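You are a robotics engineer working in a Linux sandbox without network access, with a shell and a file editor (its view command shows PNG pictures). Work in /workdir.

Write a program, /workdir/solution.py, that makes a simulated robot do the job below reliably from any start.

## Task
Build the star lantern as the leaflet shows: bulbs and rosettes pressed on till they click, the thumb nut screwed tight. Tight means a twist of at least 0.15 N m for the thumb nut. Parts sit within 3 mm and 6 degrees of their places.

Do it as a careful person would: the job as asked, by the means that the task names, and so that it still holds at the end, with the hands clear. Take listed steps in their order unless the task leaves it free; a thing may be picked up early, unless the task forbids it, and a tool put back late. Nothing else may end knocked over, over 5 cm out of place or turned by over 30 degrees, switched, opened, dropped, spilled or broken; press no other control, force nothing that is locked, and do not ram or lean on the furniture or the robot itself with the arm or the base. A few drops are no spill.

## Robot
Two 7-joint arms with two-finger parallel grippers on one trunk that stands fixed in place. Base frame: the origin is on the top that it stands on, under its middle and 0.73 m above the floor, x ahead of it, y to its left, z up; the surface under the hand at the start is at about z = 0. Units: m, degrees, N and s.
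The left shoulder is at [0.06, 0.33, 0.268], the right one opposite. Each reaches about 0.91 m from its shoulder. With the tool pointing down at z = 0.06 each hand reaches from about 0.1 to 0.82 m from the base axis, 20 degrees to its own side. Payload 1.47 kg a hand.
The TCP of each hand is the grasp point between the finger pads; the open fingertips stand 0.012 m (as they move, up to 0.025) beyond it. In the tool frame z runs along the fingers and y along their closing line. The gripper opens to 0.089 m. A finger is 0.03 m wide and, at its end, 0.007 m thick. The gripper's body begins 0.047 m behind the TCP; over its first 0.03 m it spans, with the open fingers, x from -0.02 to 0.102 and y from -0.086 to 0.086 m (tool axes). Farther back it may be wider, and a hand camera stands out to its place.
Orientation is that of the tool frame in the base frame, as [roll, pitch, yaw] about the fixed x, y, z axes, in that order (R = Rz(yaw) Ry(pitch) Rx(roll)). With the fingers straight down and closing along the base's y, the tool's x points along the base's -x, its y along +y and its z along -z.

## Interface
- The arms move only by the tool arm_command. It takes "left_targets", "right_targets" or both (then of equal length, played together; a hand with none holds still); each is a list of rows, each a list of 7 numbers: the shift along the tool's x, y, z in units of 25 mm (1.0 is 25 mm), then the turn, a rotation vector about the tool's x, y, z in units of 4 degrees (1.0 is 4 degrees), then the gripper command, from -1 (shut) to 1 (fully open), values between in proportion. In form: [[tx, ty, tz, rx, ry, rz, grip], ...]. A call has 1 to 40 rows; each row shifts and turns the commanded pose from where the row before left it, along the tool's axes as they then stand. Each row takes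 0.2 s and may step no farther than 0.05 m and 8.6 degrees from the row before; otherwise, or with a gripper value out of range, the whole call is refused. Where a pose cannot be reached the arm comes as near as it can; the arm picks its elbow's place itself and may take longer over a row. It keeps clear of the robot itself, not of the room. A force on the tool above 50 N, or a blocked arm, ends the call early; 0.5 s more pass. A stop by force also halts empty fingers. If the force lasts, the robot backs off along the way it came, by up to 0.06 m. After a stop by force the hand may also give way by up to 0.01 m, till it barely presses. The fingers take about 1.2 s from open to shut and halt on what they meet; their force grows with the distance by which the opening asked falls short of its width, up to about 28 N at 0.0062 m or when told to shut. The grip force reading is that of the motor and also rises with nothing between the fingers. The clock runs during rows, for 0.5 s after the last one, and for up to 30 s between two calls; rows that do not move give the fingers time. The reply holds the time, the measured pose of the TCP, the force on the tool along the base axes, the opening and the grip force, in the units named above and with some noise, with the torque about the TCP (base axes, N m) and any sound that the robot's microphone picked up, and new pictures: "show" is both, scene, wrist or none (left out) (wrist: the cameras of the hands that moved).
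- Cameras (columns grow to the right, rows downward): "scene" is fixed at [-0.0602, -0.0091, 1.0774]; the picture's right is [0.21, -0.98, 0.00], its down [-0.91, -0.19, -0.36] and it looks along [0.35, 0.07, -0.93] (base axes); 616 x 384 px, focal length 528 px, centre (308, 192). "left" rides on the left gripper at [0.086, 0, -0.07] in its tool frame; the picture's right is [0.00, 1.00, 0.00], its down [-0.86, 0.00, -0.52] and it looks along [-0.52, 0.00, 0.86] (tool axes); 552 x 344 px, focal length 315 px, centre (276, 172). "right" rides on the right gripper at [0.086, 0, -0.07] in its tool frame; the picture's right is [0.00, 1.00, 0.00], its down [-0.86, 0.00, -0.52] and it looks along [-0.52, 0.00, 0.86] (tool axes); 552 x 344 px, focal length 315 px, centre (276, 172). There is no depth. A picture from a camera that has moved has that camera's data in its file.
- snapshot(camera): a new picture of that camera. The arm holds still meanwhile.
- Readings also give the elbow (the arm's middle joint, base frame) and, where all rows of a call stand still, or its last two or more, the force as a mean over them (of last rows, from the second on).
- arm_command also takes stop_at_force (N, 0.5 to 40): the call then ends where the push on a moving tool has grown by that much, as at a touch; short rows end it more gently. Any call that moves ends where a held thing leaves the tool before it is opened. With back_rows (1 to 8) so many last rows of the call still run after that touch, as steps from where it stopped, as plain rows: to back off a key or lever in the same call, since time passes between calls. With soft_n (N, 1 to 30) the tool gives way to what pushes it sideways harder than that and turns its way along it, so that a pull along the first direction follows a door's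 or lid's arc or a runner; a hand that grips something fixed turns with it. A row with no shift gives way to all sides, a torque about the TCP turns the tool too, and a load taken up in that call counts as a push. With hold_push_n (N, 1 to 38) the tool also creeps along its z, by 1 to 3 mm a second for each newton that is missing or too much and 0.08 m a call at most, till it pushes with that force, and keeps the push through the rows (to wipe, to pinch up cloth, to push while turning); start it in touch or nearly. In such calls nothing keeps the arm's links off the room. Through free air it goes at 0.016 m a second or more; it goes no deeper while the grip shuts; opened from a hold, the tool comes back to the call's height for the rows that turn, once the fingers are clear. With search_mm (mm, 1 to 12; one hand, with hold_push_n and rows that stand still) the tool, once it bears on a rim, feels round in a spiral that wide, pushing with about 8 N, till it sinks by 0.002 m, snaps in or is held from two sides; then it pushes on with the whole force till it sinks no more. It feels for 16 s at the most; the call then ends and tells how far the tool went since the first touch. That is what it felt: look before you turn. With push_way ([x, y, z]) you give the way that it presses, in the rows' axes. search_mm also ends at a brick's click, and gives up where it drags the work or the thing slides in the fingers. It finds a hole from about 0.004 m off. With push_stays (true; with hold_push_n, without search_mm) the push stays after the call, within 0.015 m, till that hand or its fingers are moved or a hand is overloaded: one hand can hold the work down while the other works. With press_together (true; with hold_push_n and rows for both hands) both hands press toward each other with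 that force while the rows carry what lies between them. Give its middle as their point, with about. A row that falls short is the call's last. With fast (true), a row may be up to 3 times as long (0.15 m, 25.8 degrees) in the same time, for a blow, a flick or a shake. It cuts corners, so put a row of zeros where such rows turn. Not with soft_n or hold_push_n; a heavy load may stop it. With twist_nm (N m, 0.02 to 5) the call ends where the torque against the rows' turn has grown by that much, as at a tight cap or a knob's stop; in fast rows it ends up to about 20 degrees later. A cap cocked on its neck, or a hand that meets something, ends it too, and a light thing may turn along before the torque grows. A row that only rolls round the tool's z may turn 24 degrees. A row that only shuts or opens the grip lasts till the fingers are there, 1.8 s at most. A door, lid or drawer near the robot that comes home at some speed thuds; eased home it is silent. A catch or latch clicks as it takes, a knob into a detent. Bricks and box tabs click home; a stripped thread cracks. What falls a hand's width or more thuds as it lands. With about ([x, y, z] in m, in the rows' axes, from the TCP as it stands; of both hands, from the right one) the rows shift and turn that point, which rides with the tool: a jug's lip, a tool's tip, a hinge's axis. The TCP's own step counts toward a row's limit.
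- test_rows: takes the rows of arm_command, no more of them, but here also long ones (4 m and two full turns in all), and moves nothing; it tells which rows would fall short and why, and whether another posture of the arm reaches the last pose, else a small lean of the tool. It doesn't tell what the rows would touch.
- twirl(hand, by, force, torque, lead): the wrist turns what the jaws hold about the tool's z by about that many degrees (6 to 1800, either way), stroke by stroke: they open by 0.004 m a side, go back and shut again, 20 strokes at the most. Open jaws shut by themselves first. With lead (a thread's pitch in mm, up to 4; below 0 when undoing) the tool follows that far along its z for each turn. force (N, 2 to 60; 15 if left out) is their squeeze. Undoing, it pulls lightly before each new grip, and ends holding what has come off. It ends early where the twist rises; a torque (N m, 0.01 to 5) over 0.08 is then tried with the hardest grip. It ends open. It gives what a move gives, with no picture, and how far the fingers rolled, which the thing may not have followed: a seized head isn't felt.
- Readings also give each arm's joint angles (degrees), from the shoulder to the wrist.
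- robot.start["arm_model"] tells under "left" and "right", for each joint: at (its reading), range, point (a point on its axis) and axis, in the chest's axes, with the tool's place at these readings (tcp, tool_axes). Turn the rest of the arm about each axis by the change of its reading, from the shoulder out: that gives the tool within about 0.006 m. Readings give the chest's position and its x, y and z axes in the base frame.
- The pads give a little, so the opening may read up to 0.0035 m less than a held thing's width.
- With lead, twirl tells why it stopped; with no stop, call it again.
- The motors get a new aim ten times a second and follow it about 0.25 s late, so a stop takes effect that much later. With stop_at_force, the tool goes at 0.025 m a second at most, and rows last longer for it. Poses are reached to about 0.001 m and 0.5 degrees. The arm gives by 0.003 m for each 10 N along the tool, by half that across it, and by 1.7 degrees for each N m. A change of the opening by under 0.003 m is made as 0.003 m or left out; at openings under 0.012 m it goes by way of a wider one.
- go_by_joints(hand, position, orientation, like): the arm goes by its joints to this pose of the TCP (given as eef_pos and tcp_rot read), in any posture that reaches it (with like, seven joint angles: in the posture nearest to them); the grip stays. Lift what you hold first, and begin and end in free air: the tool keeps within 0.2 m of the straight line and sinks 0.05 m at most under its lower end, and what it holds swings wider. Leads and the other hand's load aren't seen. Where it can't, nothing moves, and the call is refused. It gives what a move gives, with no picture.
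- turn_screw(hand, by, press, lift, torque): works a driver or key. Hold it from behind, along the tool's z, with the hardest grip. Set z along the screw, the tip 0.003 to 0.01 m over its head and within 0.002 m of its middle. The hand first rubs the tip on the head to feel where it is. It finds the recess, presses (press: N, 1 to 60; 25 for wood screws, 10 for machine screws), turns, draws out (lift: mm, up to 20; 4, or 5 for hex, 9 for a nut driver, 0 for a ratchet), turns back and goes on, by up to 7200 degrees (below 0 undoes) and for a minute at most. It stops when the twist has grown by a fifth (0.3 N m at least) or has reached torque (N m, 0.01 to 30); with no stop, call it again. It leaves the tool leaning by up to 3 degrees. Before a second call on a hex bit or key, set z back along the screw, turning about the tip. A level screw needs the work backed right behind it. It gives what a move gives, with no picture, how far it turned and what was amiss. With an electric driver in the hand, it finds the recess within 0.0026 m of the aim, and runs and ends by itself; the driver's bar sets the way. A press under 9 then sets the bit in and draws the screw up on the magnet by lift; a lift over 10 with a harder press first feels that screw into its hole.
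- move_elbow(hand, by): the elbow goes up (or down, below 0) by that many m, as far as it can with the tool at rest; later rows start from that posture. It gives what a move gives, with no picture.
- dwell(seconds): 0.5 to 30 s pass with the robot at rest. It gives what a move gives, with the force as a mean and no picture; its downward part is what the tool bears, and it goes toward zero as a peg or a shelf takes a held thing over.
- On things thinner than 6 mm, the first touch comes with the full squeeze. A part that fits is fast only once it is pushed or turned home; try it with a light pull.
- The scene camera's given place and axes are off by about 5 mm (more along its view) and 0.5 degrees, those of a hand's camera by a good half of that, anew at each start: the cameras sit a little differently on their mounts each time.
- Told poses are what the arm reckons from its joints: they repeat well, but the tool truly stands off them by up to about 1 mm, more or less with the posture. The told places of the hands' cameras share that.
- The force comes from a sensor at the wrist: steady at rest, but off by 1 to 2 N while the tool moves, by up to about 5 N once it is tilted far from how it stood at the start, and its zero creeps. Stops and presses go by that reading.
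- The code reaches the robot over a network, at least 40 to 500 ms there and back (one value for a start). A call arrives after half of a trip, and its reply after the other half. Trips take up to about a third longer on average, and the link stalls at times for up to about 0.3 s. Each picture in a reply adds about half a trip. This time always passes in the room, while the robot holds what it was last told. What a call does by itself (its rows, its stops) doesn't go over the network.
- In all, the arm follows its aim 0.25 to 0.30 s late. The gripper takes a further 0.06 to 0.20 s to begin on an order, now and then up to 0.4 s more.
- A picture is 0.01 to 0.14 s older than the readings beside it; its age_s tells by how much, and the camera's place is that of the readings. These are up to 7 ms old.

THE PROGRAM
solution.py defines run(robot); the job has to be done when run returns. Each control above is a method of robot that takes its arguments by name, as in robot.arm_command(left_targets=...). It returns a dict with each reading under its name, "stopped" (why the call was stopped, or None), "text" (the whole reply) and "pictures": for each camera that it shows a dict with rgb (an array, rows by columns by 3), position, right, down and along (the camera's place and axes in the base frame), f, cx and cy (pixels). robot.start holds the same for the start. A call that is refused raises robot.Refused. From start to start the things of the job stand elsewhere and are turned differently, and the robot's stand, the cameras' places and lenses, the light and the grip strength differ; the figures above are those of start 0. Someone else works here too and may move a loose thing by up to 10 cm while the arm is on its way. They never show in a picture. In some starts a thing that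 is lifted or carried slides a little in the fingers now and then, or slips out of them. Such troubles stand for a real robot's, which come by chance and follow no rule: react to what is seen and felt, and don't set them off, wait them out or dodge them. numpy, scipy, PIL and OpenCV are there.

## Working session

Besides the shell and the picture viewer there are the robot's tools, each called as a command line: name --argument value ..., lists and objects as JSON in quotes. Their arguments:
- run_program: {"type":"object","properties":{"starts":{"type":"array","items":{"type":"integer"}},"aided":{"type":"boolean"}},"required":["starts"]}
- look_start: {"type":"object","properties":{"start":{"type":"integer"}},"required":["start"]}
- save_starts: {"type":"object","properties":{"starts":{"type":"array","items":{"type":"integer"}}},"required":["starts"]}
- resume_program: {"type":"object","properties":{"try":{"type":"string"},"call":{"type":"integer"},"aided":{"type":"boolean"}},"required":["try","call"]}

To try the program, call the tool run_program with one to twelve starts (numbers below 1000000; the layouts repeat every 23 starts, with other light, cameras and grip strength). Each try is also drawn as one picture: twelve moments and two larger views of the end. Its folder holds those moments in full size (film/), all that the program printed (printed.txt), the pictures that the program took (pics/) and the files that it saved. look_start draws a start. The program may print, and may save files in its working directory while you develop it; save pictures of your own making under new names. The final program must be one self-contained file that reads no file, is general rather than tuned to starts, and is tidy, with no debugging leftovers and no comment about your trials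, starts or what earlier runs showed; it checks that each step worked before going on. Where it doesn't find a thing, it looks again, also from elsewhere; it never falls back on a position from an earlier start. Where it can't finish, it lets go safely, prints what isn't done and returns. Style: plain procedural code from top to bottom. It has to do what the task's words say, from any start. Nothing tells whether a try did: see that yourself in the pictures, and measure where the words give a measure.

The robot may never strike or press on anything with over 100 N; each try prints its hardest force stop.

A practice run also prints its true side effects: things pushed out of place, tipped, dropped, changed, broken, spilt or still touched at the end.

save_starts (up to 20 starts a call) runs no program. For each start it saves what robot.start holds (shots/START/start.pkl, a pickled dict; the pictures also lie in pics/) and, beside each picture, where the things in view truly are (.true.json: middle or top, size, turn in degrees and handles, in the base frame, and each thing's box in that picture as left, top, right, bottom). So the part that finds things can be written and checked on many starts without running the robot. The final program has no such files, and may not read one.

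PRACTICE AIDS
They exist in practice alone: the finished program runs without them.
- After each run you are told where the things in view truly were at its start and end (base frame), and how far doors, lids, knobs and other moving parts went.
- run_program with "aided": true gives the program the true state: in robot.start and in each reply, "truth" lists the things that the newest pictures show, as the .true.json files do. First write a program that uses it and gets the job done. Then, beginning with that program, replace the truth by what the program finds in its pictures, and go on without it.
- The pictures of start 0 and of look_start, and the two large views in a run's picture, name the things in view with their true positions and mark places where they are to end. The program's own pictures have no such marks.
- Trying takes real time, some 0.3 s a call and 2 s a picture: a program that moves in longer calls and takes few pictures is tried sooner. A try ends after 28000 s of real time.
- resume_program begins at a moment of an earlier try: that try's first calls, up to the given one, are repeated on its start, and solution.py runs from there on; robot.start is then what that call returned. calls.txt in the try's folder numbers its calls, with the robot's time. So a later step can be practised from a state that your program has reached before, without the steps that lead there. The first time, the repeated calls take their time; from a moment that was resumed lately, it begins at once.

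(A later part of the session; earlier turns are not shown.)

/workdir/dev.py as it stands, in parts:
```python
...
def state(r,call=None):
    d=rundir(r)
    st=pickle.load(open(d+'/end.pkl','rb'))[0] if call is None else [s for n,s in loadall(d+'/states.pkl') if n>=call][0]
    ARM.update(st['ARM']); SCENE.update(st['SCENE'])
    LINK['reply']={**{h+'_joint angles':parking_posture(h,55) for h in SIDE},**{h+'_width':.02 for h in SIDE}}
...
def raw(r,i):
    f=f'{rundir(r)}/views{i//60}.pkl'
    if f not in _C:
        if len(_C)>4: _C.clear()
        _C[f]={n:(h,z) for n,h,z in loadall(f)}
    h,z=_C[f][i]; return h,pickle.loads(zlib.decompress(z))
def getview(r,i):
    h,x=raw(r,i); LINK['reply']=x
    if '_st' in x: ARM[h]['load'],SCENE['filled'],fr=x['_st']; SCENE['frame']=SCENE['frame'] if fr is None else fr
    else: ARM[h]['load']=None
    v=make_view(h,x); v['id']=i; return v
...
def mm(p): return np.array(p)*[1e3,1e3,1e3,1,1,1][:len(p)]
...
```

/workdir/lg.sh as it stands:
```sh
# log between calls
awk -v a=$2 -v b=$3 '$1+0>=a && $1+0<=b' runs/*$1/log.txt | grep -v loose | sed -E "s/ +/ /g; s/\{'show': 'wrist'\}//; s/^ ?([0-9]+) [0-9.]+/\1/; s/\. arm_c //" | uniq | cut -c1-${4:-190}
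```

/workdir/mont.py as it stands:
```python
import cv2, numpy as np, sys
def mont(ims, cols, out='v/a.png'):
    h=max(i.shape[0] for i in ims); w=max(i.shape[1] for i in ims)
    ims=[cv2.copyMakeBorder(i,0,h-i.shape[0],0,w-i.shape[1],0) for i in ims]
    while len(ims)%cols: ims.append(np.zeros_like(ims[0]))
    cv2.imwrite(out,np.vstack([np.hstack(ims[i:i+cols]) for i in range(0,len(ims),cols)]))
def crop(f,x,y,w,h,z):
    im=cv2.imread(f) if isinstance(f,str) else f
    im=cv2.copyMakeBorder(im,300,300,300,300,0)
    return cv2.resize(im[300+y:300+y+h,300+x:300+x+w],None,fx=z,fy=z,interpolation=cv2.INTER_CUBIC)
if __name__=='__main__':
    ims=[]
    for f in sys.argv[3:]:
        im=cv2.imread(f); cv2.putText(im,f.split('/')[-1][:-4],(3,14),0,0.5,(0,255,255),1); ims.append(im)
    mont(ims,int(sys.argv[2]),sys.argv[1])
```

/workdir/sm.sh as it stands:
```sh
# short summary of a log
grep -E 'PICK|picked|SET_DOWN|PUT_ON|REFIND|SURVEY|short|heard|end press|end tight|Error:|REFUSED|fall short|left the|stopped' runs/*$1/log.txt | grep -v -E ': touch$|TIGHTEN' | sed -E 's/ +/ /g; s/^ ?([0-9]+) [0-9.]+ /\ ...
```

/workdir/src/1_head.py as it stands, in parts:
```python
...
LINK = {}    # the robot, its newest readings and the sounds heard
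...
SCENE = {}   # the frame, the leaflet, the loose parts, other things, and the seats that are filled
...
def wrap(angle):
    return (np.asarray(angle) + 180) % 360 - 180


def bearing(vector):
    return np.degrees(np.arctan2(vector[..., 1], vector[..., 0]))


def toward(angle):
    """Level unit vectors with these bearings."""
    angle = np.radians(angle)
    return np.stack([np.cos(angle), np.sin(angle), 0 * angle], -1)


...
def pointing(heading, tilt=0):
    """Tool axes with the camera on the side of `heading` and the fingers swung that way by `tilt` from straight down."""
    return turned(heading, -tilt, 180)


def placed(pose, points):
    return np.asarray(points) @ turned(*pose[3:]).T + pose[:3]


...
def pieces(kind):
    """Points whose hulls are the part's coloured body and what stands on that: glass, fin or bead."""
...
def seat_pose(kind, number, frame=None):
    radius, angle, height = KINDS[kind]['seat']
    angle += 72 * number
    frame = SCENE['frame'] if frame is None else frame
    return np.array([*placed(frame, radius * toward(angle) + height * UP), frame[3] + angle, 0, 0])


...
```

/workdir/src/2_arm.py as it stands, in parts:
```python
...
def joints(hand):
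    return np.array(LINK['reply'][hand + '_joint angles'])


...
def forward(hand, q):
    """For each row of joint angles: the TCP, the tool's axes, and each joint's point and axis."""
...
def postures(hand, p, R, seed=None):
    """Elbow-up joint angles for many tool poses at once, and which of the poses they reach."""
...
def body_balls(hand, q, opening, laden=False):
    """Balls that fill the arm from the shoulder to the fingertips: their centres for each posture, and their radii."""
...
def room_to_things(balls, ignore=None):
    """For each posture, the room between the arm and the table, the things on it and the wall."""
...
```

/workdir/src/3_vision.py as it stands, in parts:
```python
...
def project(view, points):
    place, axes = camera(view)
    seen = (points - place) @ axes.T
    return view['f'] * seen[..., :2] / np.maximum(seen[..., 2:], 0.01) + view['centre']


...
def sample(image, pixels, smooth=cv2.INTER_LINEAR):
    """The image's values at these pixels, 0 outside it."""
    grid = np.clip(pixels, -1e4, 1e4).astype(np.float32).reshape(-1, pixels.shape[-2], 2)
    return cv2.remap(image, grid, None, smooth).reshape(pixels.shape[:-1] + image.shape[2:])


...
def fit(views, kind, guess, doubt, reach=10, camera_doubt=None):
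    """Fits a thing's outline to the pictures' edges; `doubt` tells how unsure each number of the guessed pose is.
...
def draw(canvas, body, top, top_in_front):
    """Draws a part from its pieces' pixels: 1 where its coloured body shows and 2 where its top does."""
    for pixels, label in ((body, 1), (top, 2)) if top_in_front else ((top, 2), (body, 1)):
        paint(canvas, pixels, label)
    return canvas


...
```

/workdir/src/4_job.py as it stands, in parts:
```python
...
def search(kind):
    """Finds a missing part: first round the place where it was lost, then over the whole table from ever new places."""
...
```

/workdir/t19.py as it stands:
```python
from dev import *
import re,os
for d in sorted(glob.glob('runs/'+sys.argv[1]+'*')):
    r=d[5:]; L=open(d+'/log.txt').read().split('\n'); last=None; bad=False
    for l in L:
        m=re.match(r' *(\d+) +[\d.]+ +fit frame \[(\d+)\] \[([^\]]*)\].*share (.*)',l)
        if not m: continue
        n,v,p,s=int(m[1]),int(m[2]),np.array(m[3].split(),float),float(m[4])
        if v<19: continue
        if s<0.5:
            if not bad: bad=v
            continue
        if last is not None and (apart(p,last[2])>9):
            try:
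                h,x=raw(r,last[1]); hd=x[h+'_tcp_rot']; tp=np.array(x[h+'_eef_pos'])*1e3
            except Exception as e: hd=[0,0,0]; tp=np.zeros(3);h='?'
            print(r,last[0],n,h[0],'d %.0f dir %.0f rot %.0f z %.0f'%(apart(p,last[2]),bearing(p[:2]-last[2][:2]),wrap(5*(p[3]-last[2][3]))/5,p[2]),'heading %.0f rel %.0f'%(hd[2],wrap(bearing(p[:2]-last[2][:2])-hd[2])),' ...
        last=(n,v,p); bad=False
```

```bash
cd /workdir && python3 t19.py 022; python3 t19.py 017; python3 t19.py 016; ls runs | grep -E "018|019|020"; ls runs/018*/ | head -20; grep -l "stud" ex*.py; cat ex8.py | head -70
```

```text
022_start12 103 121 r d 29 dir 19 rot -24 z 1 heading -94 rel 113 tool from centre 48 dir -75 held
022_start14 245 251 l d 11 dir 17 rot -3 z 0 heading -150 rel 167 tool from centre 48 dir -149 held
022_start15 93 163 l d 351 dir 84 rot 0 z 5 heading -161 rel -115 tool from centre 48 dir -7 held
022_start16 110 129 l d 17 dir 28 rot -18 z 1 heading -85 rel 113 tool from centre 48 dir -67 held
017_start0 240 304 r d 107 dir 67 rot -33 z 9 heading -166 rel -128 tool from centre 48 dir -139 
017_start12 199 206 l d 13 dir 149 rot -3 z 0 heading -30 rel 178 tool from centre 48 dir -3 held
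017_start12 206 219 l d 25 dir 46 rot -15 z 1 heading -30 rel 76 tool from centre 57 dir -10 
017_start9 184 272 l d 76 dir 32 rot 15 z -0 heading 91 rel -59 tool from centre 48 dir -71 
018_start0
018_start12
018_start4
018_start5
018_start9
019_start0
019_start12
019_start4
019_start5
020_start0
020_start12
020_start2
020_start4
020_start5
020_start9
runs/018_start0/:
calls.txt
end.pkl
film
film.png
log.txt
pics
printed.txt
solution.py
states.pkl
views0.pkl
views1.pkl
views2.pkl

runs/018_start12/:
calls.txt
end.pkl
film
film.png
log.txt
ex9.py

PITCH=0.00125
def roll(hand, angle, step=20, lead=0, **options):
    count = int(abs(angle) / step) + 1
    p, R = ARM[hand]['aim']
    ARM[hand]['aim'] = p + R[:, 2] * lead * angle / 360, R @ turned(angle)
    return send(hand, [np.array([0, 0, lead / 360, 0, 0, 1]) * angle / count] * count, **options)
def wrist(hand):
    return joints(hand)[6] * np.sign(ARM[hand]['axes'][6] @ ARM[hand]['tool axes'][:, 2])
def experiment():
    hand='right'
    ARM[hand]['load']=None; SCENE['filled'].append(('thumb nut',0))
    def M(): _log('      M',LINK['reply'][hand+'_moment'], LINK['reply'][hand+'_tcp_rot'], np.round(joints(hand)))
    for stroke in range(12):
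        for _ in range(2): push(hand,5)
        r=roll(hand,150-wrist(hand),15,PITCH,twist_nm=0.09); M()
        ease_off(hand)
        set_opening(hand,0.04)
        roll(hand,-150-wrist(hand),23)
        track_frame(look(hand))
        set_opening(hand,0)
        if r['stopped']: break
    _pick(dict(kind='TIGHTEN', pose=np.zeros(6)))
    for F in (10,16):
        for _ in range(3): push(hand,F)
        M()
        for i in range(8):
            roll(hand,4,2,twist_nm=2)
        M()
        track_frame(look(hand))
    ease_off(hand)
    set_opening(hand,0.04)
```

```bash
cd /workdir && sed -n '/^def experiment/,$p' runs/018_start0/solution.py | head -60; echo ------; sed -n '/^def experiment/,$p' runs/020_start0/solution.py | head -60; for d in runs/018_* runs/020_*; do echo $d; head -c 600 $d/printed.txt; echo; done
```

```text
------
runs/018_start0
filled 1 cpu 23

runs/018_start12
filled 1 cpu 13

runs/018_start4
filled 1 cpu 16

runs/018_start5
filled 1 cpu 14

runs/018_start9
filled 1 cpu 23

runs/020_start0
filled 1 cpu 17

runs/020_start12
KeyError: 'tilted'
filled 0 cpu 8

runs/020_start2
KeyError: 'tilted'
filled 1 cpu 18

runs/020_start4
KeyError: 'tilted'
filled 0 cpu 9

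runs/020_start5
filled 1 cpu 17

runs/020_start9
filled 1 cpu 19
```

```bash
cd /workdir && awk '/print\(.filled/{f=1;next} f' runs/018_start0/solution.py | head -50; echo ------; awk '/print\(.filled/{f=1;next} f' runs/020_start0/solution.py | head -60; grep -h -E "EXP|TEST|CYC" runs/018_start0/log.txt runs/020_start0/log.txt | head -5
```

```text
def build():
    import random
    get_bearings()
    kind='bulb'
    while not SCENE['filled']:
        hand = pick(min(loose(kind), key=lambda part: (len(part['failed']), lying(part['pose']), -part['credit'])))
        if hand and (lying(ARM[hand]['load']['pose']) or ARM[hand]['load']['tilt']): set_down(hand)
        elif hand: put_on(hand)
    number=SCENE['filled'][0][1]
    V=dict(A=(0,0,0,0),B=(4,6,0,0),C=(0,0,0.0055,0),D=(4,6,0.0035,0),E=(0,0,0,0.008))
    while LINK['reply']['time']<1500:
        for v in random.sample(list(V),5):
            rx,ry,dy,op=V[v]; _CNT.clear()
            reach=0.0178+tip_length(op)
            set_opening(hand,op)
            R=pointing(bearing(ARM[hand]['aim'][1][:,0]))
            R2=R@Rot.from_rotvec([rx,ry,0],degrees=True).as_matrix()
            top=seat_pose(kind,number)[:3]+0.0178*UP-R2@[0,dy,tip_length(op)]
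            f0=SCENE['frame'].copy()
            glide(hand,top+0.007*UP,R2,step=.015)
            glide(hand,top-0.006*UP,step=.002,stop_at_force=3)
            z0=tool_pose(hand)[0][2]; tr=[]
            for F in (12,20,7,3,2,1,0.5,-1):
                if tool_pose(hand)[0][2]>z0-0.003: push(hand,F); tr.append(round(felt(hand)[2]))
            ARM[hand]['aim']=tool_pose(hand)
            glide(hand,ARM[hand]['aim'][0]+0.01*UP)
            glide(hand,np.r_[top[:2],0.1],R)
            ok=track_frame(look(hand))
            if not ok:
                rise(hand); refind_frame([hand])
            _log('VAR',v,tr,'moved %.1f %.1f'%(1e3*apart(f0,SCENE['frame']),SCENE['frame'][3]-f0[3]))
            if SCENE['frame'][2]>0.004: return
            if not ok and hover(hand, kind, [number], 0, reach * UP, [0.04]) is None: return
------

KINDS['pad']=dict(count=5,colour='none',width=.014,seat=(0.072,0,0.011)); KINDS['stud']=dict(count=1,colour='none',width=.014,seat=(0,0,0.058))
def wiggle(hand, quick=False):
    p,R=ARM[hand]['aim']
    give = 0.00042 * (UP + 0.45 * toward(bearing(p - ARM[hand]['points'][0])))
    F=np.array([0]+([-6,14,26,34,34]*7+[-6] if quick else [2,4,6,8,10,8,6,4,2,0]*4))
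    z0=tool_pose(hand)[0][2]
    return send(hand,[np.r_[-d*give@R,0,0,0] for d in np.diff(F)])
def trial(hand,v,kind,number,h,n):
    reach=h+tip_length(0)
    ok=False
    for i in range(n):
        _CNT.clear()
        if not ok:
            rise(hand)
            if hover(hand, kind, [number], 0, (reach+.02) * UP, [0.02]) is None: return
        set_opening(hand,0)
        R=pointing(bearing(ARM[hand]['aim'][1][:,0]))
        top=seat_pose(kind,number)[:3]+reach*UP
        f0=SCENE['frame'].copy()
        glide(hand,top+0.006*UP,R,step=.015)
        glide(hand,top-0.004*UP,step=.002,stop_at_force=3)
        t=bool(LINK['reply']['stopped'])
        s=[bool(wiggle(hand,v=='Q')['stopped']) for _ in range(1 if v=='Q' else 2)]
        ARM[hand]['aim']=tool_pose(hand)
        glide(hand,np.r_[top[:2],0.12],R)
        ok=track_frame(look(hand))
        if not ok:
            rise(hand); refind_frame([hand])
        _log('VAR',v,t,s,'moved %.1f %.1f'%(1e3*apart(f0,SCENE['frame']),SCENE['frame'][3]-f0[3]))
        if SCENE['frame'][2]>0.004: raise KeyError('tilted')
def build():
    get_bearings()
    number=int(np.argmin([seat_pose('pad',n)[0] for n in range(5)]))
    trial('left','P','pad',number,0,16)
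    trial('left','S','stud',0,0,6)
    rise('left')
    kind='bulb'
    while not SCENE['filled']:
        hand = pick(min(loose(kind), key=lambda part: (len(part['failed']), lying(part['pose']), -part['credit'])))
        if hand and (lying(ARM[hand]['load']['pose']) or ARM[hand]['load']['tilt']): set_down(hand)
        elif hand: put_on(hand)
    number=SCENE['filled'][0][1]
    trial(hand,'Q',kind,number,0.0178,12)
    trial(hand,'L',kind,number,0.0178,8)
```

```bash
cd /workdir && cat > t40.py <<'E'
from dev import *
import re
for d in sorted(glob.glob('runs/018*')+glob.glob('runs/019*')+glob.glob('runs/020*')):
    L=open(d+'/log.txt').read().split('\n'); fr=None; low=None; out=[]; f0=None
    for l in L:
        m=re.match(r' *(\d+) +[\d.]+ +fit frame \[(\d+)\] \[([^\]]*)\].*share (.*)',l)
        if m and float(m[4])>0.5: fr=np.array(m[3].split(),float)
        m=re.match(r' *(\d+) +[\d.]+ +\. arm_c (.) \[([^\]]*)\]',l)
        if m and fr is not None and "stop_at_force': 3" in l:
            low=np.array(m[3].split(),float); f0=fr.copy(); h=m[2]
        m=re.search(r'VAR (\w).*moved ([\d.]+)',l)
        if m and low is not None:
            key='%s %s fr(%.0f,%.0f,y%.0f) dir %.0f'%(m[1] if m[1] in 'PSQL' else 'b',h,round(f0[0],-1),round(f0[1],-1),5*round(wrap(f0[3])/5),5*round(bearing(low[:2]-f0[:2])/5)*(m[1]!='S'))
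            if not out or out[-1][0]!=key: out.append([key,0,[]])
            out[-1][1]+=1
            if float(m[2])>4: out[-1][2].append('%.0f@%.0f'%(float(m[2]),bearing(fr[:2]-f0[:2])))
    print(d[5:]); 
    for o in out: print('   ',*o)
E
python3 t40.py
```

```text
018_start0
    b l fr(340,100,y5) dir 10 1 []
    b l fr(340,100,y5) dir 5 1 []
    b l fr(340,100,y5) dir 0 1 []
    b l fr(340,100,y5) dir 5 1 ['13@124']
    b l fr(330,110,y-5) dir -10 3 []
    b l fr(330,110,y-5) dir -15 1 []
    b l fr(330,110,y-5) dir -5 4 []
    b l fr(330,110,y-5) dir -15 1 []
    b l fr(330,110,y-5) dir -10 1 []
    b l fr(330,110,y-5) dir -5 3 []
    b l fr(330,110,y-5) dir -15 1 []
    b l fr(330,110,y-5) dir -5 1 []
    b l fr(330,110,y-5) dir -10 1 []
    b l fr(330,110,y-5) dir -5 2 []
    b l fr(330,110,y-5) dir -15 1 []
    b l fr(330,110,y-5) dir -10 1 []
    b l fr(330,110,y-5) dir -5 2 []
    b l fr(330,110,y-5) dir -10 1 []
    b l fr(330,110,y-5) dir -5 2 []
    b l fr(330,110,y-5) dir -15 2 []
    b l fr(330,110,y-5) dir -10 1 []
    b l fr(330,110,y-5) dir -5 2 []
    b l fr(330,110,y-5) dir -10 1 []
    b l fr(330,110,y-5) dir -5 2 []
    b l fr(330,110,y-5) dir -15 1 []
    b l fr(330,110,y-5) dir -5 1 []
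    b l fr(330,110,y-5) dir -10 1 []
    b l fr(330,110,y-5) dir -5 1 []
    b l fr(330,110,y-5) dir -15 1 []
    b l fr(330,110,y-5) dir -5 1 ['20@11']
    b l fr(350,110,y-5) dir -10 1 []
    b l fr(350,110,y-5) dir -5 4 []
    b l fr(350,110,y-5) dir -15 1 []
    b l fr(350,110,y-5) dir -10 3 []
    b l fr(350,110,y-5) dir -5 4 []
    b l fr(350,110,y-5) dir -10 1 []
    b l fr(350,110,y-5) dir -5 1 []
    b l fr(350,110,y-5) dir -15 1 []
    b l fr(350,110,y-5) dir -5 2 []
    b l fr(350,110,y-5) dir -10 1 []
    b l fr(350,110,y-5) dir -5 2 []
    b l fr(350,110,y-5) dir -15 1 []
    b l fr(350,110,y-5) dir -10 1 []
    b l fr(350,110,y-5) dir -5 3 []
    b l fr(350,110,y-5) dir -10 1 []
    b l fr(350,110,y-5) dir -5 1 []
    b l fr(350,120,y-5) dir -5 1 []
    b l fr(350,110,y-5) dir -5 1 ['29@-41']
    b l fr(370,100,y-15) dir -25 1 []
    b l fr(370,100,y-15) dir -15 1 []
    b l fr(370,100,y-15) dir -20 1 []
    b l fr(370,100,y-15) dir -15 8 []
    b l fr(370,100,y-15) dir -20 1 []
    b l fr(370,100,y-15) dir -15 1 []
    b l fr(370,100,y-15) dir -20 1 []
    b l fr(370,100,y-15) dir -15 4 []
    b l fr(370,100,y-15) dir -20 1 []
    b l fr(370,100,y-15) dir -15 3 []
018_start12
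    b l fr(350,70,y-5) dir -75 1 ['11@42']
    b l fr(360,80,y-5) dir -75 1 ['20@147']
    b l fr(350,90,y10) dir -60 1 ['199@156']
018_start4
    b l fr(340,-30,y0) dir -145 1 ['5@-34']
    b l fr(340,-40,y-5) dir -145 1 []
    b l fr(340,-40,y-5) dir -150 3 []
    b l fr(340,-40,y-5) dir -145 1 []
    b l fr(340,-40,y-5) dir -155 1 []
    b l fr(340,-40,y-5) dir -150 5 []
    b l fr(340,-40,y-5) dir -145 1 []
    b l fr(340,-40,y-5) dir -150 2 ['104@10']
018_start5
    b l fr(370,-20,y5) dir 75 2 []
    b l fr(360,-20,y5) dir 80 1 []
    b l fr(370,-20,y5) dir 80 1 []
    b l fr(360,-20,y5) dir 75 3 []
    b l fr(370,-20,y5) dir 80 1 []
    b l fr(360,-20,y5) dir 75 1 []
    b l fr(370,-20,y5) dir 80 1 []
    b l fr(360,-20,y5) dir 80 1 []
    b l fr(360,-20,y5) dir 75 1 []
    b l fr(360,-10,y5) dir 80 1 []
    b l fr(360,-10,y5) dir 75 3 ['200@165']
018_start9
    b l fr(360,40,y0) dir 80 1 ['50@25']
    b l fr(400,60,y-20) dir 50 2 []
    b l fr(400,60,y-20) dir 55 1 []
    b l fr(400,60,y-20) dir 50 1 []
    b l fr(400,60,y-20) dir 55 1 []
    b l fr(400,60,y-20) dir 50 1 []
    b l fr(400,60,y-20) dir 55 2 []
    b l fr(400,60,y-20) dir 60 1 []
    b l fr(400,60,y-20) dir 50 1 []
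    b l fr(400,60,y-20) dir 55 1 []
    b l fr(400,60,y-20) dir 60 1 []
    b l fr(400,60,y-20) dir 50 1 []
    b l fr(400,60,y-20) dir 55 1 []
    b l fr(400,70,y-20) dir 60 1 []
    b l fr(400,60,y-20) dir 50 2 []
    b l fr(400,60,y-20) dir 55 1 []
    b l fr(400,60,y-20) dir 50 1 []
    b l fr(400,60,y-20) dir 55 1 []
    b l fr(400,70,y-20) dir 50 1 []
    b l fr(400,70,y-20) dir 55 2 []
    b l fr(400,70,y-20) dir 60 1 []
    b l fr(400,70,y-20) dir 55 2 []
    b l fr(400,70,y-20) dir 50 1 []
    b l fr(400,70,y-20) dir 60 1 []
    b l fr(400,70,y-20) dir 55 2 []
    b l fr(400,70,y-20) dir 50 1 []
    b l fr(400,70,y-20) dir 55 1 []
    b l fr(400,70,y-20) dir 50 1 []
    b l fr(400,70,y-20) dir 60 1 []
    b l fr(400,70,y-20) dir 55 1 []
    b l fr(400,70,y-20) dir 50 1 []
    b l fr(400,70,y-20) dir 60 1 []
    b l fr(400,70,y-20) dir 55 4 []
    b l fr(400,70,y-20) dir 60 1 []
    b l fr(400,70,y-20) dir 50 1 []
    b l fr(400,70,y-20) dir 55 1 []
    b l fr(400,70,y-20) dir 60 1 []
    b l fr(400,70,y-20) dir 55 1 []
    b l fr(400,70,y-20) dir 50 1 []
    b l fr(400,70,y-20) dir 55 2 []
    b l fr(400,70,y-20) dir 50 1 []
    b l fr(400,70,y-20) dir 55 1 []
    b l fr(400,70,y-20) dir 60 1 []
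    b l fr(400,70,y-20) dir 55 3 []
    b l fr(400,70,y-20) dir 60 1 []
    b l fr(400,70,y-20) dir 50 1 []
    b l fr(400,70,y-20) dir 55 2 []
    b l fr(400,70,y-20) dir 60 1 []
    b l fr(400,70,y-20) dir 55 3 []
    b l fr(400,70,y-20) dir 50 1 []
    b l fr(400,70,y-20) dir 55 1 []
    b l fr(400,70,y-20) dir 50 1 []
    b l fr(400,70,y-20) dir 55 2 []
    b l fr(400,70,y-20) dir 60 1 []
    b l fr(400,70,y-20) dir 55 2 []
    b l fr(400,70,y-20) dir 50 1 []
    b l fr(400,70,y-20) dir 55 1 []
    b l fr(400,70,y-20) dir 60 2 []
    b l fr(400,70,y-20) dir 55 3 []
    b l fr(400,70,y-15) dir 50 1 []
    b l fr(400,70,y-15) dir 55 3 []
    b l fr(400,70,y-15) dir 60 1 []
    b l fr(400,70,y-15) dir 50 1 []
    b l fr(400,70,y-15) dir 60 1 []
    b l fr(400,70,y-15) dir 50 1 []
    b l fr(400,70,y-15) dir 55 3 []
    b l fr(400,70,y-15) dir 50 1 []
    b l fr(400,70,y-15) dir 55 1 []
    b l fr(400,70,y-15) dir 60 1 []
    b l fr(400,70,y-15) dir 55 2 []
019_start0
019_start12
019_start4
019_start5
020_start0
    P l fr(340,100,y5) dir 150 16 []
    S l fr(340,100,y5) dir 0 4 ['83@55']
    S l fr(390,170,y40) dir 0 2 []
    Q l fr(390,170,y40) dir -105 12 []
    L l fr(390,170,y40) dir -105 8 []
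020_start12
    P l fr(350,70,y-5) dir -150 1 []
    P l fr(350,70,y-5) dir -145 1 []
    P l fr(350,70,y-5) dir -150 1 []
    P l fr(350,70,y-5) dir -145 2 []
    P l fr(350,70,y-5) dir -150 1 []
    P l fr(350,70,y-5) dir -145 1 []
    P l fr(350,70,y-5) dir -150 2 []
    P l fr(350,70,y-5) dir -145 2 []
    P l fr(350,70,y-5) dir -150 1 []
    P l fr(350,70,y-5) dir -145 1 []
    P l fr(350,70,y-5) dir -150 3 []
    S l fr(350,70,y-5) dir 0 1 ['92@49']
020_start2
    P l fr(380,-10,y0) dir 145 1 ['57@-74']
    P l fr(390,-70,y10) dir 155 15 []
    S l fr(390,-70,y10) dir 0 6 []
    Q l fr(390,-70,y10) dir 150 1 []
    Q l fr(390,-70,y10) dir 155 2 []
    Q l fr(390,-70,y10) dir 150 1 []
    Q l fr(390,-70,y10) dir 155 6 []
    Q l fr(390,-70,y10) dir 150 1 []
    Q l fr(390,-70,y10) dir 155 1 []
    L l fr(390,-70,y10) dir 155 4 []
    L l fr(390,-70,y10) dir 150 1 ['120@34']
020_start4
    P l fr(340,-30,y0) dir -145 16 []
    S l fr(340,-30,y0) dir 0 3 ['102@46']
020_start5
    P l fr(370,-20,y5) dir 145 1 []
    P l fr(360,-20,y5) dir 145 1 []
    P l fr(370,-20,y5) dir 145 1 []
    P l fr(370,-20,y5) dir 150 1 []
    P l fr(370,-20,y5) dir 145 2 []
    P l fr(370,-20,y5) dir 150 3 []
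    P l fr(370,-20,y5) dir 145 3 []
    P l fr(370,-20,y5) dir 150 1 []
    P l fr(370,-20,y5) dir 145 3 []
    S l fr(360,-20,y5) dir 0 1 ['89@52']
    S l fr(420,50,y35) dir 0 5 []
    Q l fr(420,50,y35) dir 35 12 []
    L l fr(420,50,y35) dir 35 8 []
020_start9
    P l fr(360,40,y0) dir 145 16 []
    S l fr(360,40,y0) dir 0 1 ['55@17']
    S l fr(410,50,y-30) dir 0 5 []
    Q l fr(410,50,y-30) dir -175 12 []
    L l fr(410,50,y-30) dir -175 8 []
```

```bash
cd /workdir; for s in 1 6 20 18 21 22; do bash sm.sh 023_start$s 1500; done
```

```text
SURVEY 0 | 61 bul(345,350) l dn 71 REFUSED go_by_joints left [ 50. 17. 2. 125. 65. 73. -141.] it found no way there; nothing moved 71 REFUSED go_by_joints left [ 55. 26. 1. 111. 47. 89. -145.] it found no way there; nothing moved | 77 bul(120,-100) l on s2.3 snap25 | 110 bul(486,412) l dn | 127 bul(165,-130) FAIL | 139 bul(415,292) l dn | 154 bul(435,-10) l on s3.2 snap23 | 187 bul(244,304) r dn | 205 bul(375,230) r dn | 222 bul(375,230) r on s2.0 snap29 | 256 bul(190,393) l dn | 273 bul(405,275) l dn | 290 bul(405,275) l on s2.9 snap20 | 322 bul(168,-127) FAIL | 330 bul(137,-51) l on s4.7 s1.2 s1.9 snap17 | 367 sta(292,-178) l on s1.1 | 388 sta(259,-284) l dn | 404 sta(270,-220) l on s1.1 | 425 sta(393,-180) l on s1.0 | 446 sta(376,-416) r on s1.0 | 469 sta(566,-324) r on s1.2 | 496 ros(304,299) r on s3.1 snap14 | 521 ros(448,172) r on s2.5 snap9 | 543 ros(486,347) l on s2.3 snap2 | 565 ros(589,285) l on s3.2 snap12 | 589 ros(90,231) r dn 602 REFUSED go_by_joints left [-55. -38. 0. 120. 0. 98. 0.] it found no way there; nothing moved | 610 ros(375,-160) r on s8.3 s8.5 s9.4 dn | 637 ros(360,290) r on s7.0 s1.2 s1.8 snap8 | 666 cen(227,-407) r dn | 682 cen(345,-190) r on s1.1 | 707 thu(495,-249) r on s7.8 seat 0.31 

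SURVEY 0 | 61 bul(527,294) FAIL | 66 bul(210,107) l dn | 82 bul(195,-115) l on s2.6 110 stopped in row 3 (left hand): the force on the tool passed its limit at 56 N (the readings are from after the stop); the commanded pose  | 112 bul(285,170) FAIL | 124 bul(144,84) r dn | 139 bul(360,230) r on s0.8 s1.2 snap | stops so far: 1, the hardest at 56 N20 | 172 bul(186,277) r dn | 188 bul(315,275) r dn | 205 bul(315,275) r on s3.0 snap | stops so far: 1, the hardest at 56 N21 | 237 bul(345,165) r dn | 254 bul(315,275) r on s2.8 snap | stops so far: 1, the hardest at 56 N21 | 286 bul(529,292) l dn | 303 bul(360,230) l dn | 320 bul(150,-10) l on s2.4 snap | stops so far: 1, the hardest at 56 N29 | 357 sta(265,-188) l on SLIP@368 379 PICK RESCUE [ 289.3 -171. 15. ] dn | 406 sta(255,-175) l on s1.3 | 428 sta(422,-212) l on s1.4 | 449 sta(362,-451) r on s1.0 | 472 sta(592,-286) r on s1.1 | 495 sta(186,-384) l dn | 512 sta(225,-175) l on s4.2 s5.2 dn | 539 sta(210,-145) l on s2.8 s2.7 dn | 566 sta(150,-10) l on s1.4 | 590 ros(195,143) r on snap | stops so far: 1, the hardest at 56 N11 s3.4 | 613 ros(299,386) l on s6.2 s1.3 s1.8 snap | stops so far: 1, the hardest at 56 N10 | 639 ros(426,154) l on s3.0 snap | stops so far: 1, the hardest at 56 N8 | 661 ros(407,307) l on s3.2 snap | stops so far: 1, the hardest at 56 N8 | 683 ros(570,340) l on s6.3 s0.9 s1.6 snap | stops so far: 1, the hardest at 56 N10 | 713 cen(306,-287) l on s1.1 | 739 thu(107,-116) l on s8.7 seat 0.28 

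SURVEY 0 | 62 bul(380,331) l dn 72 REFUSED go_by_joints left [ 90. 25. -3. 117. -77. 70. 140.] it found no way there; nothing moved | 78 bul(450,-145) l on s2.5 snap28 | 112 bul(482,351) l dn | 130 bul(270,-160) l on snap2 s-0.8 s-0.6 | 152 bul(330,360) l dn | 168 bul(255,-175) l on s2.6 197 stopped in row 3 (left hand): the force on the tool passed its limit at 58 N (the readings are from after the stop); the commanded pose  | 199 bul(148,-20) l dn | 216 bul(405,-160) l on s3.0 snap | stops so far: 1, the hardest at 58 N30 | 250 bul(231,360) l dn | 266 bul(180,-10) l dn | 283 bul(255,-175) l on s3.8 snap | stops so far: 1, the hardest at 58 N32 | 322 sta(328,-258) l on s1.5 | 343 sta(157,-105) l on s2.0 | 364 sta(399,-360) r on s1.6 | 388 sta(45,-111) l dn | 405 sta(195,-130) l on s1.8 | 426 sta(239,-398) r dn | 444 sta(390,-235) r on s1.5 | 469 ros(282,165) r on s2.8 snap | stops so far: 1, the hardest at 58 N9 | 491 ros(381,199) r on s3.2 snap | stops so far: 1, the hardest at 58 N7 | 513 ros(343,281) r on s6.3 s1.4 s2.0 snap | stops so far: 1, the hardest at 58 N10 | 537 ros(120,51) r on s3.3 snap | stops so far: 1, the hardest at 58 N13 | 561 ros(148,199) r dn | 577 ros(330,275) r on s2.7 snap | stops so far: 1, the hardest at 58 N7 | 603 cen(627,-219) r on s1.7 | 630 thu(455,-424) r on s8.9 seat 0.3 

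SURVEY 0 | 61 bul(350,344) FAIL | 65 bul(360,139) l dn | 81 bul(120,-130) l on s3.1 110 stopped in row 3 (left hand): the force on the tool passed its limit at 50 N (the readings are from after the stop); the commanded pose  | 112 bul(285,238) r dn | 129 bul(315,230) r dn | 146 bul(150,95) r on s3.3 snap | stops so far: 1, the hardest at 50 N64 | 178 bul(310,124) l dn | 196 bul(120,-130) l on s1.1 s2.7 snap | stops so far: 1, the hardest at 50 N64 | 232 bul(76,177) l dn | 248 bul(330,125) l dn | 265 bul(120,-130) l on s5.3 s6.9 dn | 293 bul(195,-115) l on s2.9 snap | stops so far: 1, the hardest at 50 N64 | 324 bul(346,342) FAIL | 328 bul(348,342) l dn | 344 bul(330,125) l dn | 361 bul(120,-130) l on s2.2 snap | stops so far: 1, the hardest at 50 N64 SURVEY 0 431 PICK RESCUE [397.8 410.7 15. ] SURVEY 1 SURVEY -1 SURVEY 2 

SURVEY 0 | 61 bul(244,258) r dn | 79 bul(480,140) r on s2.3 snap21 | 112 bul(226,216) r dn | 129 bul(480,140) r on s3.9 s4.3 dn | 157 bul(225,110) FAIL | 164 bul(395,153) r dn | 181 bul(480,140) r on REFIND s9.2 s2.5 snap17 | 218 bul(241,-233) l dn | 236 bul(180,-115) l on s2.4 snap-0 | 257 bul(177,304) FAIL | 262 bul(266,111) r dn | 279 bul(225,110) r on s1.2 s1.7 snap27 | 314 bul(179,304) r dn | 331 bul(225,110) r dn | 348 bul(450,-145) r on s6.2 s2.8 snap22 SURVEY 0 421 PICK RESCUE [394.1 -25.6 15. ] SURVEY 1 459 PICK RESCUE [397.7 567.2 15. ] SURVEY -1 SURVEY 2 

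SURVEY 0 | 61 bul(313,356) l dn | 77 bul(450,215) l dn | 94 bul(300,-175) l on s2.0 snap31 | 127 bul(301,431) l dn | 143 bul(450,215) l dn | 159 bul(300,-175) l on s2.7 snap15 | 190 bul(235,302) r dn | 207 bul(450,-205) r dn | 224 bul(210,185) r on snap2 s0.5 | 246 bul(151,122) FAIL | 257 bul(149,-29) r dn | 273 bul(345,-145) r on s1.7 s2.1 305 PICK RESCUE [199.2 192.2 15. ] dn | 336 bul(345,-145) r dn | 353 bul(345,-145) r on s2.6 SURVEY 0 SURVEY 1 SURVEY -1 SURVEY 2 
```

```bash
cd /workdir && sed -i "s/| grep -v loose | sed -E \"s\/ +\/ \/g;/| grep -v loose | sed -E \"s\/(\\\\| )?stops so far: [0-9]+, the hardest at [0-9]+ N\/\/; s\/head pan, tilt: [^]]*\\\\]\/\/; s\/ +\/ \/g;/" lg.sh && sed -i "s/| sed -E 's\/ +\/ \/g; s\/^ ?/| sed -E 's\/( \\\\| )?stops so far: [0-9]+, the hardest at [0-9]+ N\/\/; s\/head pan, tilt: [^]]*\\\\]\/\/; s\/ +\/ \/g; s\/^ ?/" sm.sh && cat lg.sh && bash lg.sh 023_start1 621 632 130| grep -v -E "view|ranked"; echo;  bash lg.sh 023_start1 650 662 130| grep -v -E "view|ranked"; echo; bash lg.sh 023_start6 526 534 130| grep -v -E "view|ranked"; echo; bash lg.sh 023_start6 553 561 130| grep -v -E "view|ranked"; echo; bash lg.sh 023_start6 628 636 130| grep -v -E "view|ranked"; echo; bash lg.sh 023_start18 279 288 130| grep -v -E "view|ranked"
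```

```text
# log between calls
awk -v a=$2 -v b=$3 '$1+0>=a && $1+0<=b' runs/*$1/log.txt | grep -v loose | sed -E "s/(\| )?stops so far: [0-9]+, the hardest at [0-9]+ N//; s/head pan, tilt: [^]]*\]//; s/ +/ /g; s/\{'show': 'wrist'\}//; s/^ ?([0-9]+) [0-9.]+/\1/; s/\. arm_c //" | uniq | cut -c1-${4:-190}
621 . go_by r [278.5 154.3 140.6] F [0.1, 0.1, -0.6] w 36.3 [ 64 17 2 110 -1 53 -19] 
623 r [278.8 153.8 140.5] F [0.0, 0.3, -0.6] w 36.3  
623 fit frame [126] [270.9 66.5 0. 264.7 0. 0. ] moved [-0.5 0.7 -0.3 -0.3 0. 0. ] share 1.00
624 r [279.5 154.4 48.7] F [0.0, 0.2, -0.5] w 36.3 
625 r [279.5 154.4 48.9] F [0.0, 0.3, -0.6] w 36.3  
625 fit frame [127] [270.6 66.4 -0.1 263.8 0. 0. ] moved [-0.3 -0. -0.1 -0.9 0. 0. ] share 0.98
626 r [280.5 154.5 44.4] F [-0.1, 0.2, -0.3] w 36.3 
626 short 11.1 [0.4 0.4]
627 r [280.7 154.8 41.6] F [0.2, 0.4, 0.2] w 36.3 {'stop_at_force': 8} stopped in row 5 (right hand): touch
627 short 8.3 [0.6 0.7]
628 r [280.2 154.5 41.8] F [0.7, 1.4, 8.3] w 36.3 
629 r [280.2 154.5 41.8] F [0.0, -0.6, 12.2] w 36.3 
629 short 8.5 [0.1 0.7]
630 r [279.7 153.6 42.7] F [-0.1, 0.2, -0.3] w 36.3 
630 short 9.4 [-0.4 -0.5]
631 r [279.1 153.4 140. ] F [-0.1, 0.5, -0.5] w 36.3 
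631 SET_DOWN right
632 . go_by r [360.3 290.6 139.6] F [0.0, 0.3, -0.4] w 36.3 [ 63 52 3 54 -2 74 -55] 

650 r [279.6 153.5 47.1] F [0.0, 0.0, -0.7] w 36.3 
651 r [279.5 153.8 47.8] F [0.1, -0.1, -0.5] w 36.3  
651 fit frame [131] [271. 66.3 -0.1 264.7 0. 0. ] moved [ 0.2 -0.2 0. 0. 0. 0. ] share 0.90
652 r [279.6 154.1 44.2] F [0.1, 0.4, -0.1] w 36.3 
652 short 11.3 [0.4 0.4]
653 r [279.4 153.7 39.9] F [0.2, 0.2, -0.2] w 36.3 {'stop_at_force': 8} stopped in row 5 (right hand): touch
653 short 7.0 [0.2 0. ]
654 r [278.9 152.6 35.5] F [0.4, 3.0, 0.0] w 36.3 
655 r [278.6 152.2 34.1] F [0.4, 1.2, 8.7] w 36.3 
655 short 1.2 [-0.4 -1.2]
656 r [278.6 152.1 34.7] F [0.5, 1.5, -0.9] w 36.3 
656 short 1.8 [-0.6 -1.6]
657 r [278.7 152. 34.3] F [0.6, 0.5, 4.2] w 36.3 
658 r [278.5 152.2 33.3] F [0.0, 0.8, 8.5] w 36.3 heard: snap
659 r [278.6 152.2 33.3] F [-0.4, 0.6, 2.7] w 36.3 
660 r [278.6 152.2 33.3] F [0.0, 2.1, 1.4] w 36.3 
661 r [278.3 151.9 31.8] F [0.1, 0.3, -0.2] w 43.3 
662 r [278.3 151.5 138.4] F [0.1, 0.2, -0.5] w 43.3 
662 end put_on None
662 INSPECT rosette

526 l [372. 53.7 140.3] F [0.0, 0.1, -0.1] w 12.0  
526 fit frame [108] [354. 4. 0.7 356.9 0. 0. ] moved [ 0.6 -1.2 -0.1 0.3 0. 0. ] share 0.97
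527 l [372.2 52.5 94.1] F [0.0, 0.2, 0.0] w 12.0 
528 l [372.3 52.4 94.1] F [0.1, 0.2, -0.1] w 12.0  
528 fit frame [109] [354.2 3.7 0.7 356.9 0. 0. ] moved [ 0.2 -0.2 0. 0. 0. 0. ] share 0.96
529 l [372.5 52.4 89.4] F [0.0, 0.1, 0.1] w 12.0 
529 short 29.5 [-0.5 0.3]
530 l [373.3 51.9 64.1] F [-0.1, 0.3, 0.6] w 12.0 {'stop_at_force': 8} | stopped in row 15 (left hand): touch
530 short 4.2 [0.4 0.1]
531 l [373.2 52. 64.1] F [-0.3, -0.4, 6.9] w 12.0 
531 short 4.2 [0.5 0.1]
532 l [372.7 53.1 65.1] F [1.2, 0.3, -0.3] w 12.0 
532 short 5.2 [-0.3 0.8]
533 l [372.6 52.5 140.6] F [0.0, 0.3, -0.2] w 12.0 
533 SET_DOWN left
534 . go_by l [ 208.7 -145.8 139.3] F [-0.2, 0.1, -0.1] w 12.0 [ 73 11 0 118 0 50 103] 

553 l [371.7 52.7 93.9] F [0.2, 0.3, 0.0] w 12.0  
553 fit frame [113] [353.8 4. 0.8 357.1 0. 0. ] moved [ 0.2 -0. 0.2 -0. 0. 0. ] share 0.98
554 l [372.2 52.3 90.3] F [0.1, 0.2, 0.1] w 12.0 
554 short 30.0 [0. 0.1]
555 l [371.9 51.9 63.2] F [-0.1, -0.2, 2.3] w 12.0 {'stop_at_force': 8} 
556 l [372.3 51.8 63.1] F [1.7, 0.7, 7.1] w 12.0 
556 short 2.8 [ 0.3 -0.5]
557 l [368.9 54.4 62.5] F [3.2, -2.0, 8.7] w 12.0 {'hold_push_n': 9, 'search_mm': 3} the left tool went since the first touch: [-0
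558 l [368.4 54.8 62.4] F [1.4, -1.0, 0.1] w 12.0 
559 l [367.8 55.3 63. ] F [1.5, -0.9, -0.3] w 12.0 
559 short 2.7 [-4.4 2.8]
560 l [369. 55.4 140.3] F [0.0, 0.4, -0.3] w 12.0 
560 SET_DOWN left
561 . go_by l [150.4 -9.9 139.9] F [0.2, 0.3, 0.0] w 12.0 [ 73 -15 2 149 1 47 104] 

628 l [327. 96.4 139.5] F [0.0, 0.3, 0.3] w 36.8  
628 fit frame [127] [347.6 8.2 0.8 354.8 0. 0. ] moved [ 0.9 -1.2 0. 0.2 0. 0. ] share 0.97
629 l [328. 94.7 49.1] F [0.0, 0.4, 0.3] w 36.8 
630 l [327.9 94.8 49. ] F [-0.2, 0.3, 0.3] w 36.8  
630 fit frame [128] [347.7 8.4 0.8 354.9 0. 0. ] moved [ 0.1 0.2 -0. 0. 0. 0. ] share 0.93
631 l [328.1 94.8 45. ] F [0.0, 0.3, 0.3] w 36.8 
631 short 11.6 [ 0.3 -0.4]
632 l [328. 95. 39.6] F [-0.3, 0.5, 0.4] w 36.8 {'stop_at_force': 8} | stopped in row 5 (left hand): touch
632 short 6.2 [ 0.1 -0.1]
633 l [327.1 95.6 34.7] F [1.4, -1.0, 0.2] w 36.8 
633 short 1.3 [-0.7 0.4]
634 l [327.1 95.5 35.2] F [0.0, 0.2, 0.4] w 36.8 
634 short 1.8 [-0.8 0.4]
635 l [326.7 96. 33.9] F [0.2, -0.1, 3.9] w 36.8 
636 l [326.5 95.8 32.5] F [-0.1, 0.3, 10.5] w 36.8 heard: snap 

279 l [ 377.8 -102.7 140.2] F [0.3, 0.1, -0.3] w 13.7  
279 fit frame [55] [370.2 -55.1 0.5 350.8 0. 0. ] moved [-0.3 0.3 -0.1 0. 0. 0. ] share 1.00
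280 l [ 378.3 -102.9 53.1] F [0.2, 0.4, -0.6] w 13.7 
281 l [ 378.3 -103. 52.8] F [0.1, 0.4, -0.2] w 13.7  
281 fit frame [56] [370.2 -55.2 0.6 350.8 0. 0. ] moved [ 0. -0.1 0.1 -0. 0. 0. ] share 1.00
282 l [ 378.2 -102.9 48.6] F [0.0, 0.0, -0.3] w 13.7 
282 short 9.0 [ 0.6 -0.2]
283 l [ 378.3 -103.5 44.9] F [0.4, 1.1, 3.5] w 13.7 {'stop_at_force': 8} 
284 l [ 378.3 -103.4 44.9] F [-0.6, 0.5, 9.4] w 13.7 
285 l [ 378.2 -103.4 44.9] F [-0.2, 1.2, 12.3] w 13.7 
285 short 5.3 [ 0.8 -0.9]
286 l [ 378.6 -103.2 46.5] F [0.4, 0.2, -0.3] w 13.7 
286 short 6.9 [ 1. -0.5]
287 l [ 377.9 -103.3 140.2] F [0.2, 0.3, -0.8] w 13.7 
287 SET_DOWN left
288 . go_by l [ 194.4 -115. 140.4] F [0.6, 0.3, 0.1] w 13.7 [ 70 5 4 126 -1 48 -46] 
```

```bash
cd /workdir && cat > t37.py <<'E'
from dev import *
import re
F=[];Em=[]
for d in sorted(glob.glob('runs/023*')):
    r=d[5:]; state(r)
    ids=sorted({int(m[1]) for m in re.finditer(r'shows bulb (\d+)',open(d+'/log.txt').read())})
    for i in ids:
        v=getview(r,i)
        pose,share=fit([v],'frame',SCENE['frame'],np.array([0.004,0.004,0.0002,2,0,0]))
        for k in range(5):
            sp=seat_pose('bulb',k,pose)
            e=(draw(np.zeros_like(v['free']),*[project(v,placed(sp,p)) for p in pieces('bulb')],True)==1)&(v['free']>0)
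            if e.sum()<60: continue
            pad=np.median(sample(v['grey'],project(v,sp[:3]+0.014*toward(np.arange(0,360,20)))))
            (F if np.median(v['grey'][e])/pad<0.8 else Em).append((round(float(v['dull green'][e].mean()),2),int(e.sum())))
print(len(F),sorted(F)[:20]); print(len(Em),sorted(Em)[-8:])
E
python3 t37.py
cat > t41.py <<'E'
from dev import *
import re
D={}
for d in sorted(glob.glob('runs/02[23]*')):
    kind=None;seq=[]
    for l in open(d+'/log.txt'):
        m=re.search(r'PICK (\w+)',l)
        if m: kind=m[1]
        if 'PUT_ON' in l: seq=[]
        m=re.search(r'fit frame \[(\d+)\] .*moved \[([^\]]*)\] share (.*)',l)
        if m and seq is not None and kind:
            seq.append(np.array(m[2].split(),float))
            if len(seq)==2: D.setdefault(kind,[]).append([np.hypot(*seq[0][:2]),abs(seq[0][3]),np.hypot(*seq[1][:2]),abs(seq[1][3])]); seq=None
np.set_printoptions(precision=2)
for k,v in D.items(): print(k,len(v),'med',np.median(v,0),'90%',np.percentile(v,90,axis=0),'max',np.max(v,0))
E
python3 t41.py; bash lg.sh 023_start17 224 236 | grep -E "go_by| l \["
```

```text
164 [(0.32, 74), (0.41, 75), (0.47, 81), (0.48, 71), (0.49, 104), (0.5, 100), (0.5, 110), (0.5, 113), (0.54, 67), (0.55, 105), (0.56, 77), (0.56, 107), (0.57, 126), (0.58, 109), (0.58, 110), (0.58, 113), (0.59, 111), (0.59, 116), (0.61, 131), (0.61, 140)]
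89 [(0.0, 143), (0.0, 144), (0.0, 144), (0.0, 144), (0.0, 146), (0.0, 149), (0.0, 150), (0.0, 151)]
bulb 128 med [0.41 0.   0.28 0.  ] 90% [1.37 0.7  0.45 0.1 ] max [15.46 14.7   3.83  3.2 ]
star 55 med [0.54 0.1  0.22 0.  ] 90% [1.75 0.6  0.34 0.  ] max [7.96 2.5  0.51 0.1 ]
rosette 41 med [0.92 0.1  0.28 0.  ] 90% [1.6  0.4  0.61 0.3 ] max [3.05 0.9  0.67 1.1 ]
centre 8 med [0.32 0.1  0.25 0.1 ] 90% [0.63 0.43 0.3  0.13] max [0.85 0.5  0.32 0.2 ]
thumb 8 med [0.44 0.1  0.21 0.  ] 90% [0.65 0.22 0.42 0.1 ] max [0.98 0.5  0.42 0.1 ]
225 l [212.7 546.7 409. ] F [0.2, -0.1, 0.0] w 28.8 
226 . go_by r [ 211.9 -547.3 409.2] F [-0.7, 0.1, 0.0] w 13.6 [-55 -38 0 120 0 98 0] 
227 . go_by l [424.8 390.9 380. ] F [0.4, -0.3, 0.0] w 28.8 [ -9 -20 0 112 0 88 107] 
228 . go_by l [528.2 366.4 139.6] F [0.5, 0.3, -0.2] w 28.8 [ -7 0 -1 136 28 34 107] 
230 l [528.4 366.4 140.6] F [0.3, 0.2, -0.3] w 28.8  
231 l [552.7 346.4 58.5] F [0.4, 0.1, -0.5] w 28.8 
232 l [552.2 346.3 58.6] F [0.2, 0.2, 0.2] w 28.8  
233 l [552.5 346.2 32. ] F [0.4, -0.1, -0.2] w 28.8 {'stop_at_force': 4} 
234 l [552.3 346.4 31.9] F [0.2, -0.2, -0.1] w 18.0 
235 l [552.4 346.3 58.4] F [0.0, 0.3, -0.1] w 18.0 
236 l [532.7 367.5 140. ] F [0.2, 0.0, 0.0] w 18.0 
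```

```bash
cd /workdir && cat > t42.py <<'E'
from dev import *
state('023_start17',224)
h,x=raw('023_start17',65); LINK['reply']=x
hand='left'; now=joints(hand); print(now, mm(SCENE['leaflet']))
R=pointing(0); q,ok=postures(hand,np.array([[0.35,0.25,0.14]]),np.array([R])); q=q[0]
first, last = (np.array([end[0], -20, 0, 112, 0, 88, end[6]]) for end in (now, q))
arches = [[(now + q) / 2 * (1 - lift) + (first + last) / 2 * lift, q] for lift in (0.25, 0.5, 1)]
for route in ([q], *arches, [last, q], [first, q], [first, last, q]):
    way = np.vstack([np.linspace(a, b, 20) for a, b in zip([now] + route, route)])
    balls = body_balls(hand, way, 0.018, True)
    a=room_to_things(balls); i=a.argmin()
    print(np.round(1000*a[:8]),i,LINK['which'][i],np.round(1000*LINK['gaps'][i]), np.round(1000*forward(hand,way)[0][:,2].min()))
E
python3 t42.py
```

```text
[ -7.3   0.4  -1.4 136.3  28.   33.8 107.1] [504.7  93.3   0.    1.5   0.    0. ]
[ 4. -5.  2. 14. 26. 39. 48. 55.] 1 48 [ 67.  72.  -5.  89.  33. 238.] 140.0
[ 4. -3. -5. -2.  4. 11. 18. 25.] 2 48 [ 73.  76.  -5.  87.  34. 240.] 140.0
[ 4. -3. -5. -0.  8. 16. 24. 33.] 2 48 [ 79.  80.  -5.  85.  35. 242.] 140.0
[ 4. -5. -4.  5. 16. 27. 39. 51.] 1 48 [ 78.  79.  -5.  79.  33. 251.] 140.0
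[ 4. -8. -1. 11. 23. 35. 41. 46.] 1 48 [ 78.  78.  -8.  80.  35. 245.] 140.0
[ 4.  1.  1.  4. 11. 20. 29. 34.] 2 48 [ 91.  92.   1.  79.  32. 257.] 140.0
[ 4.  1.  1.  4. 11. 20. 29. 34.] 2 48 [ 91.  92.   1.  79.  32. 257.] 140.0
```

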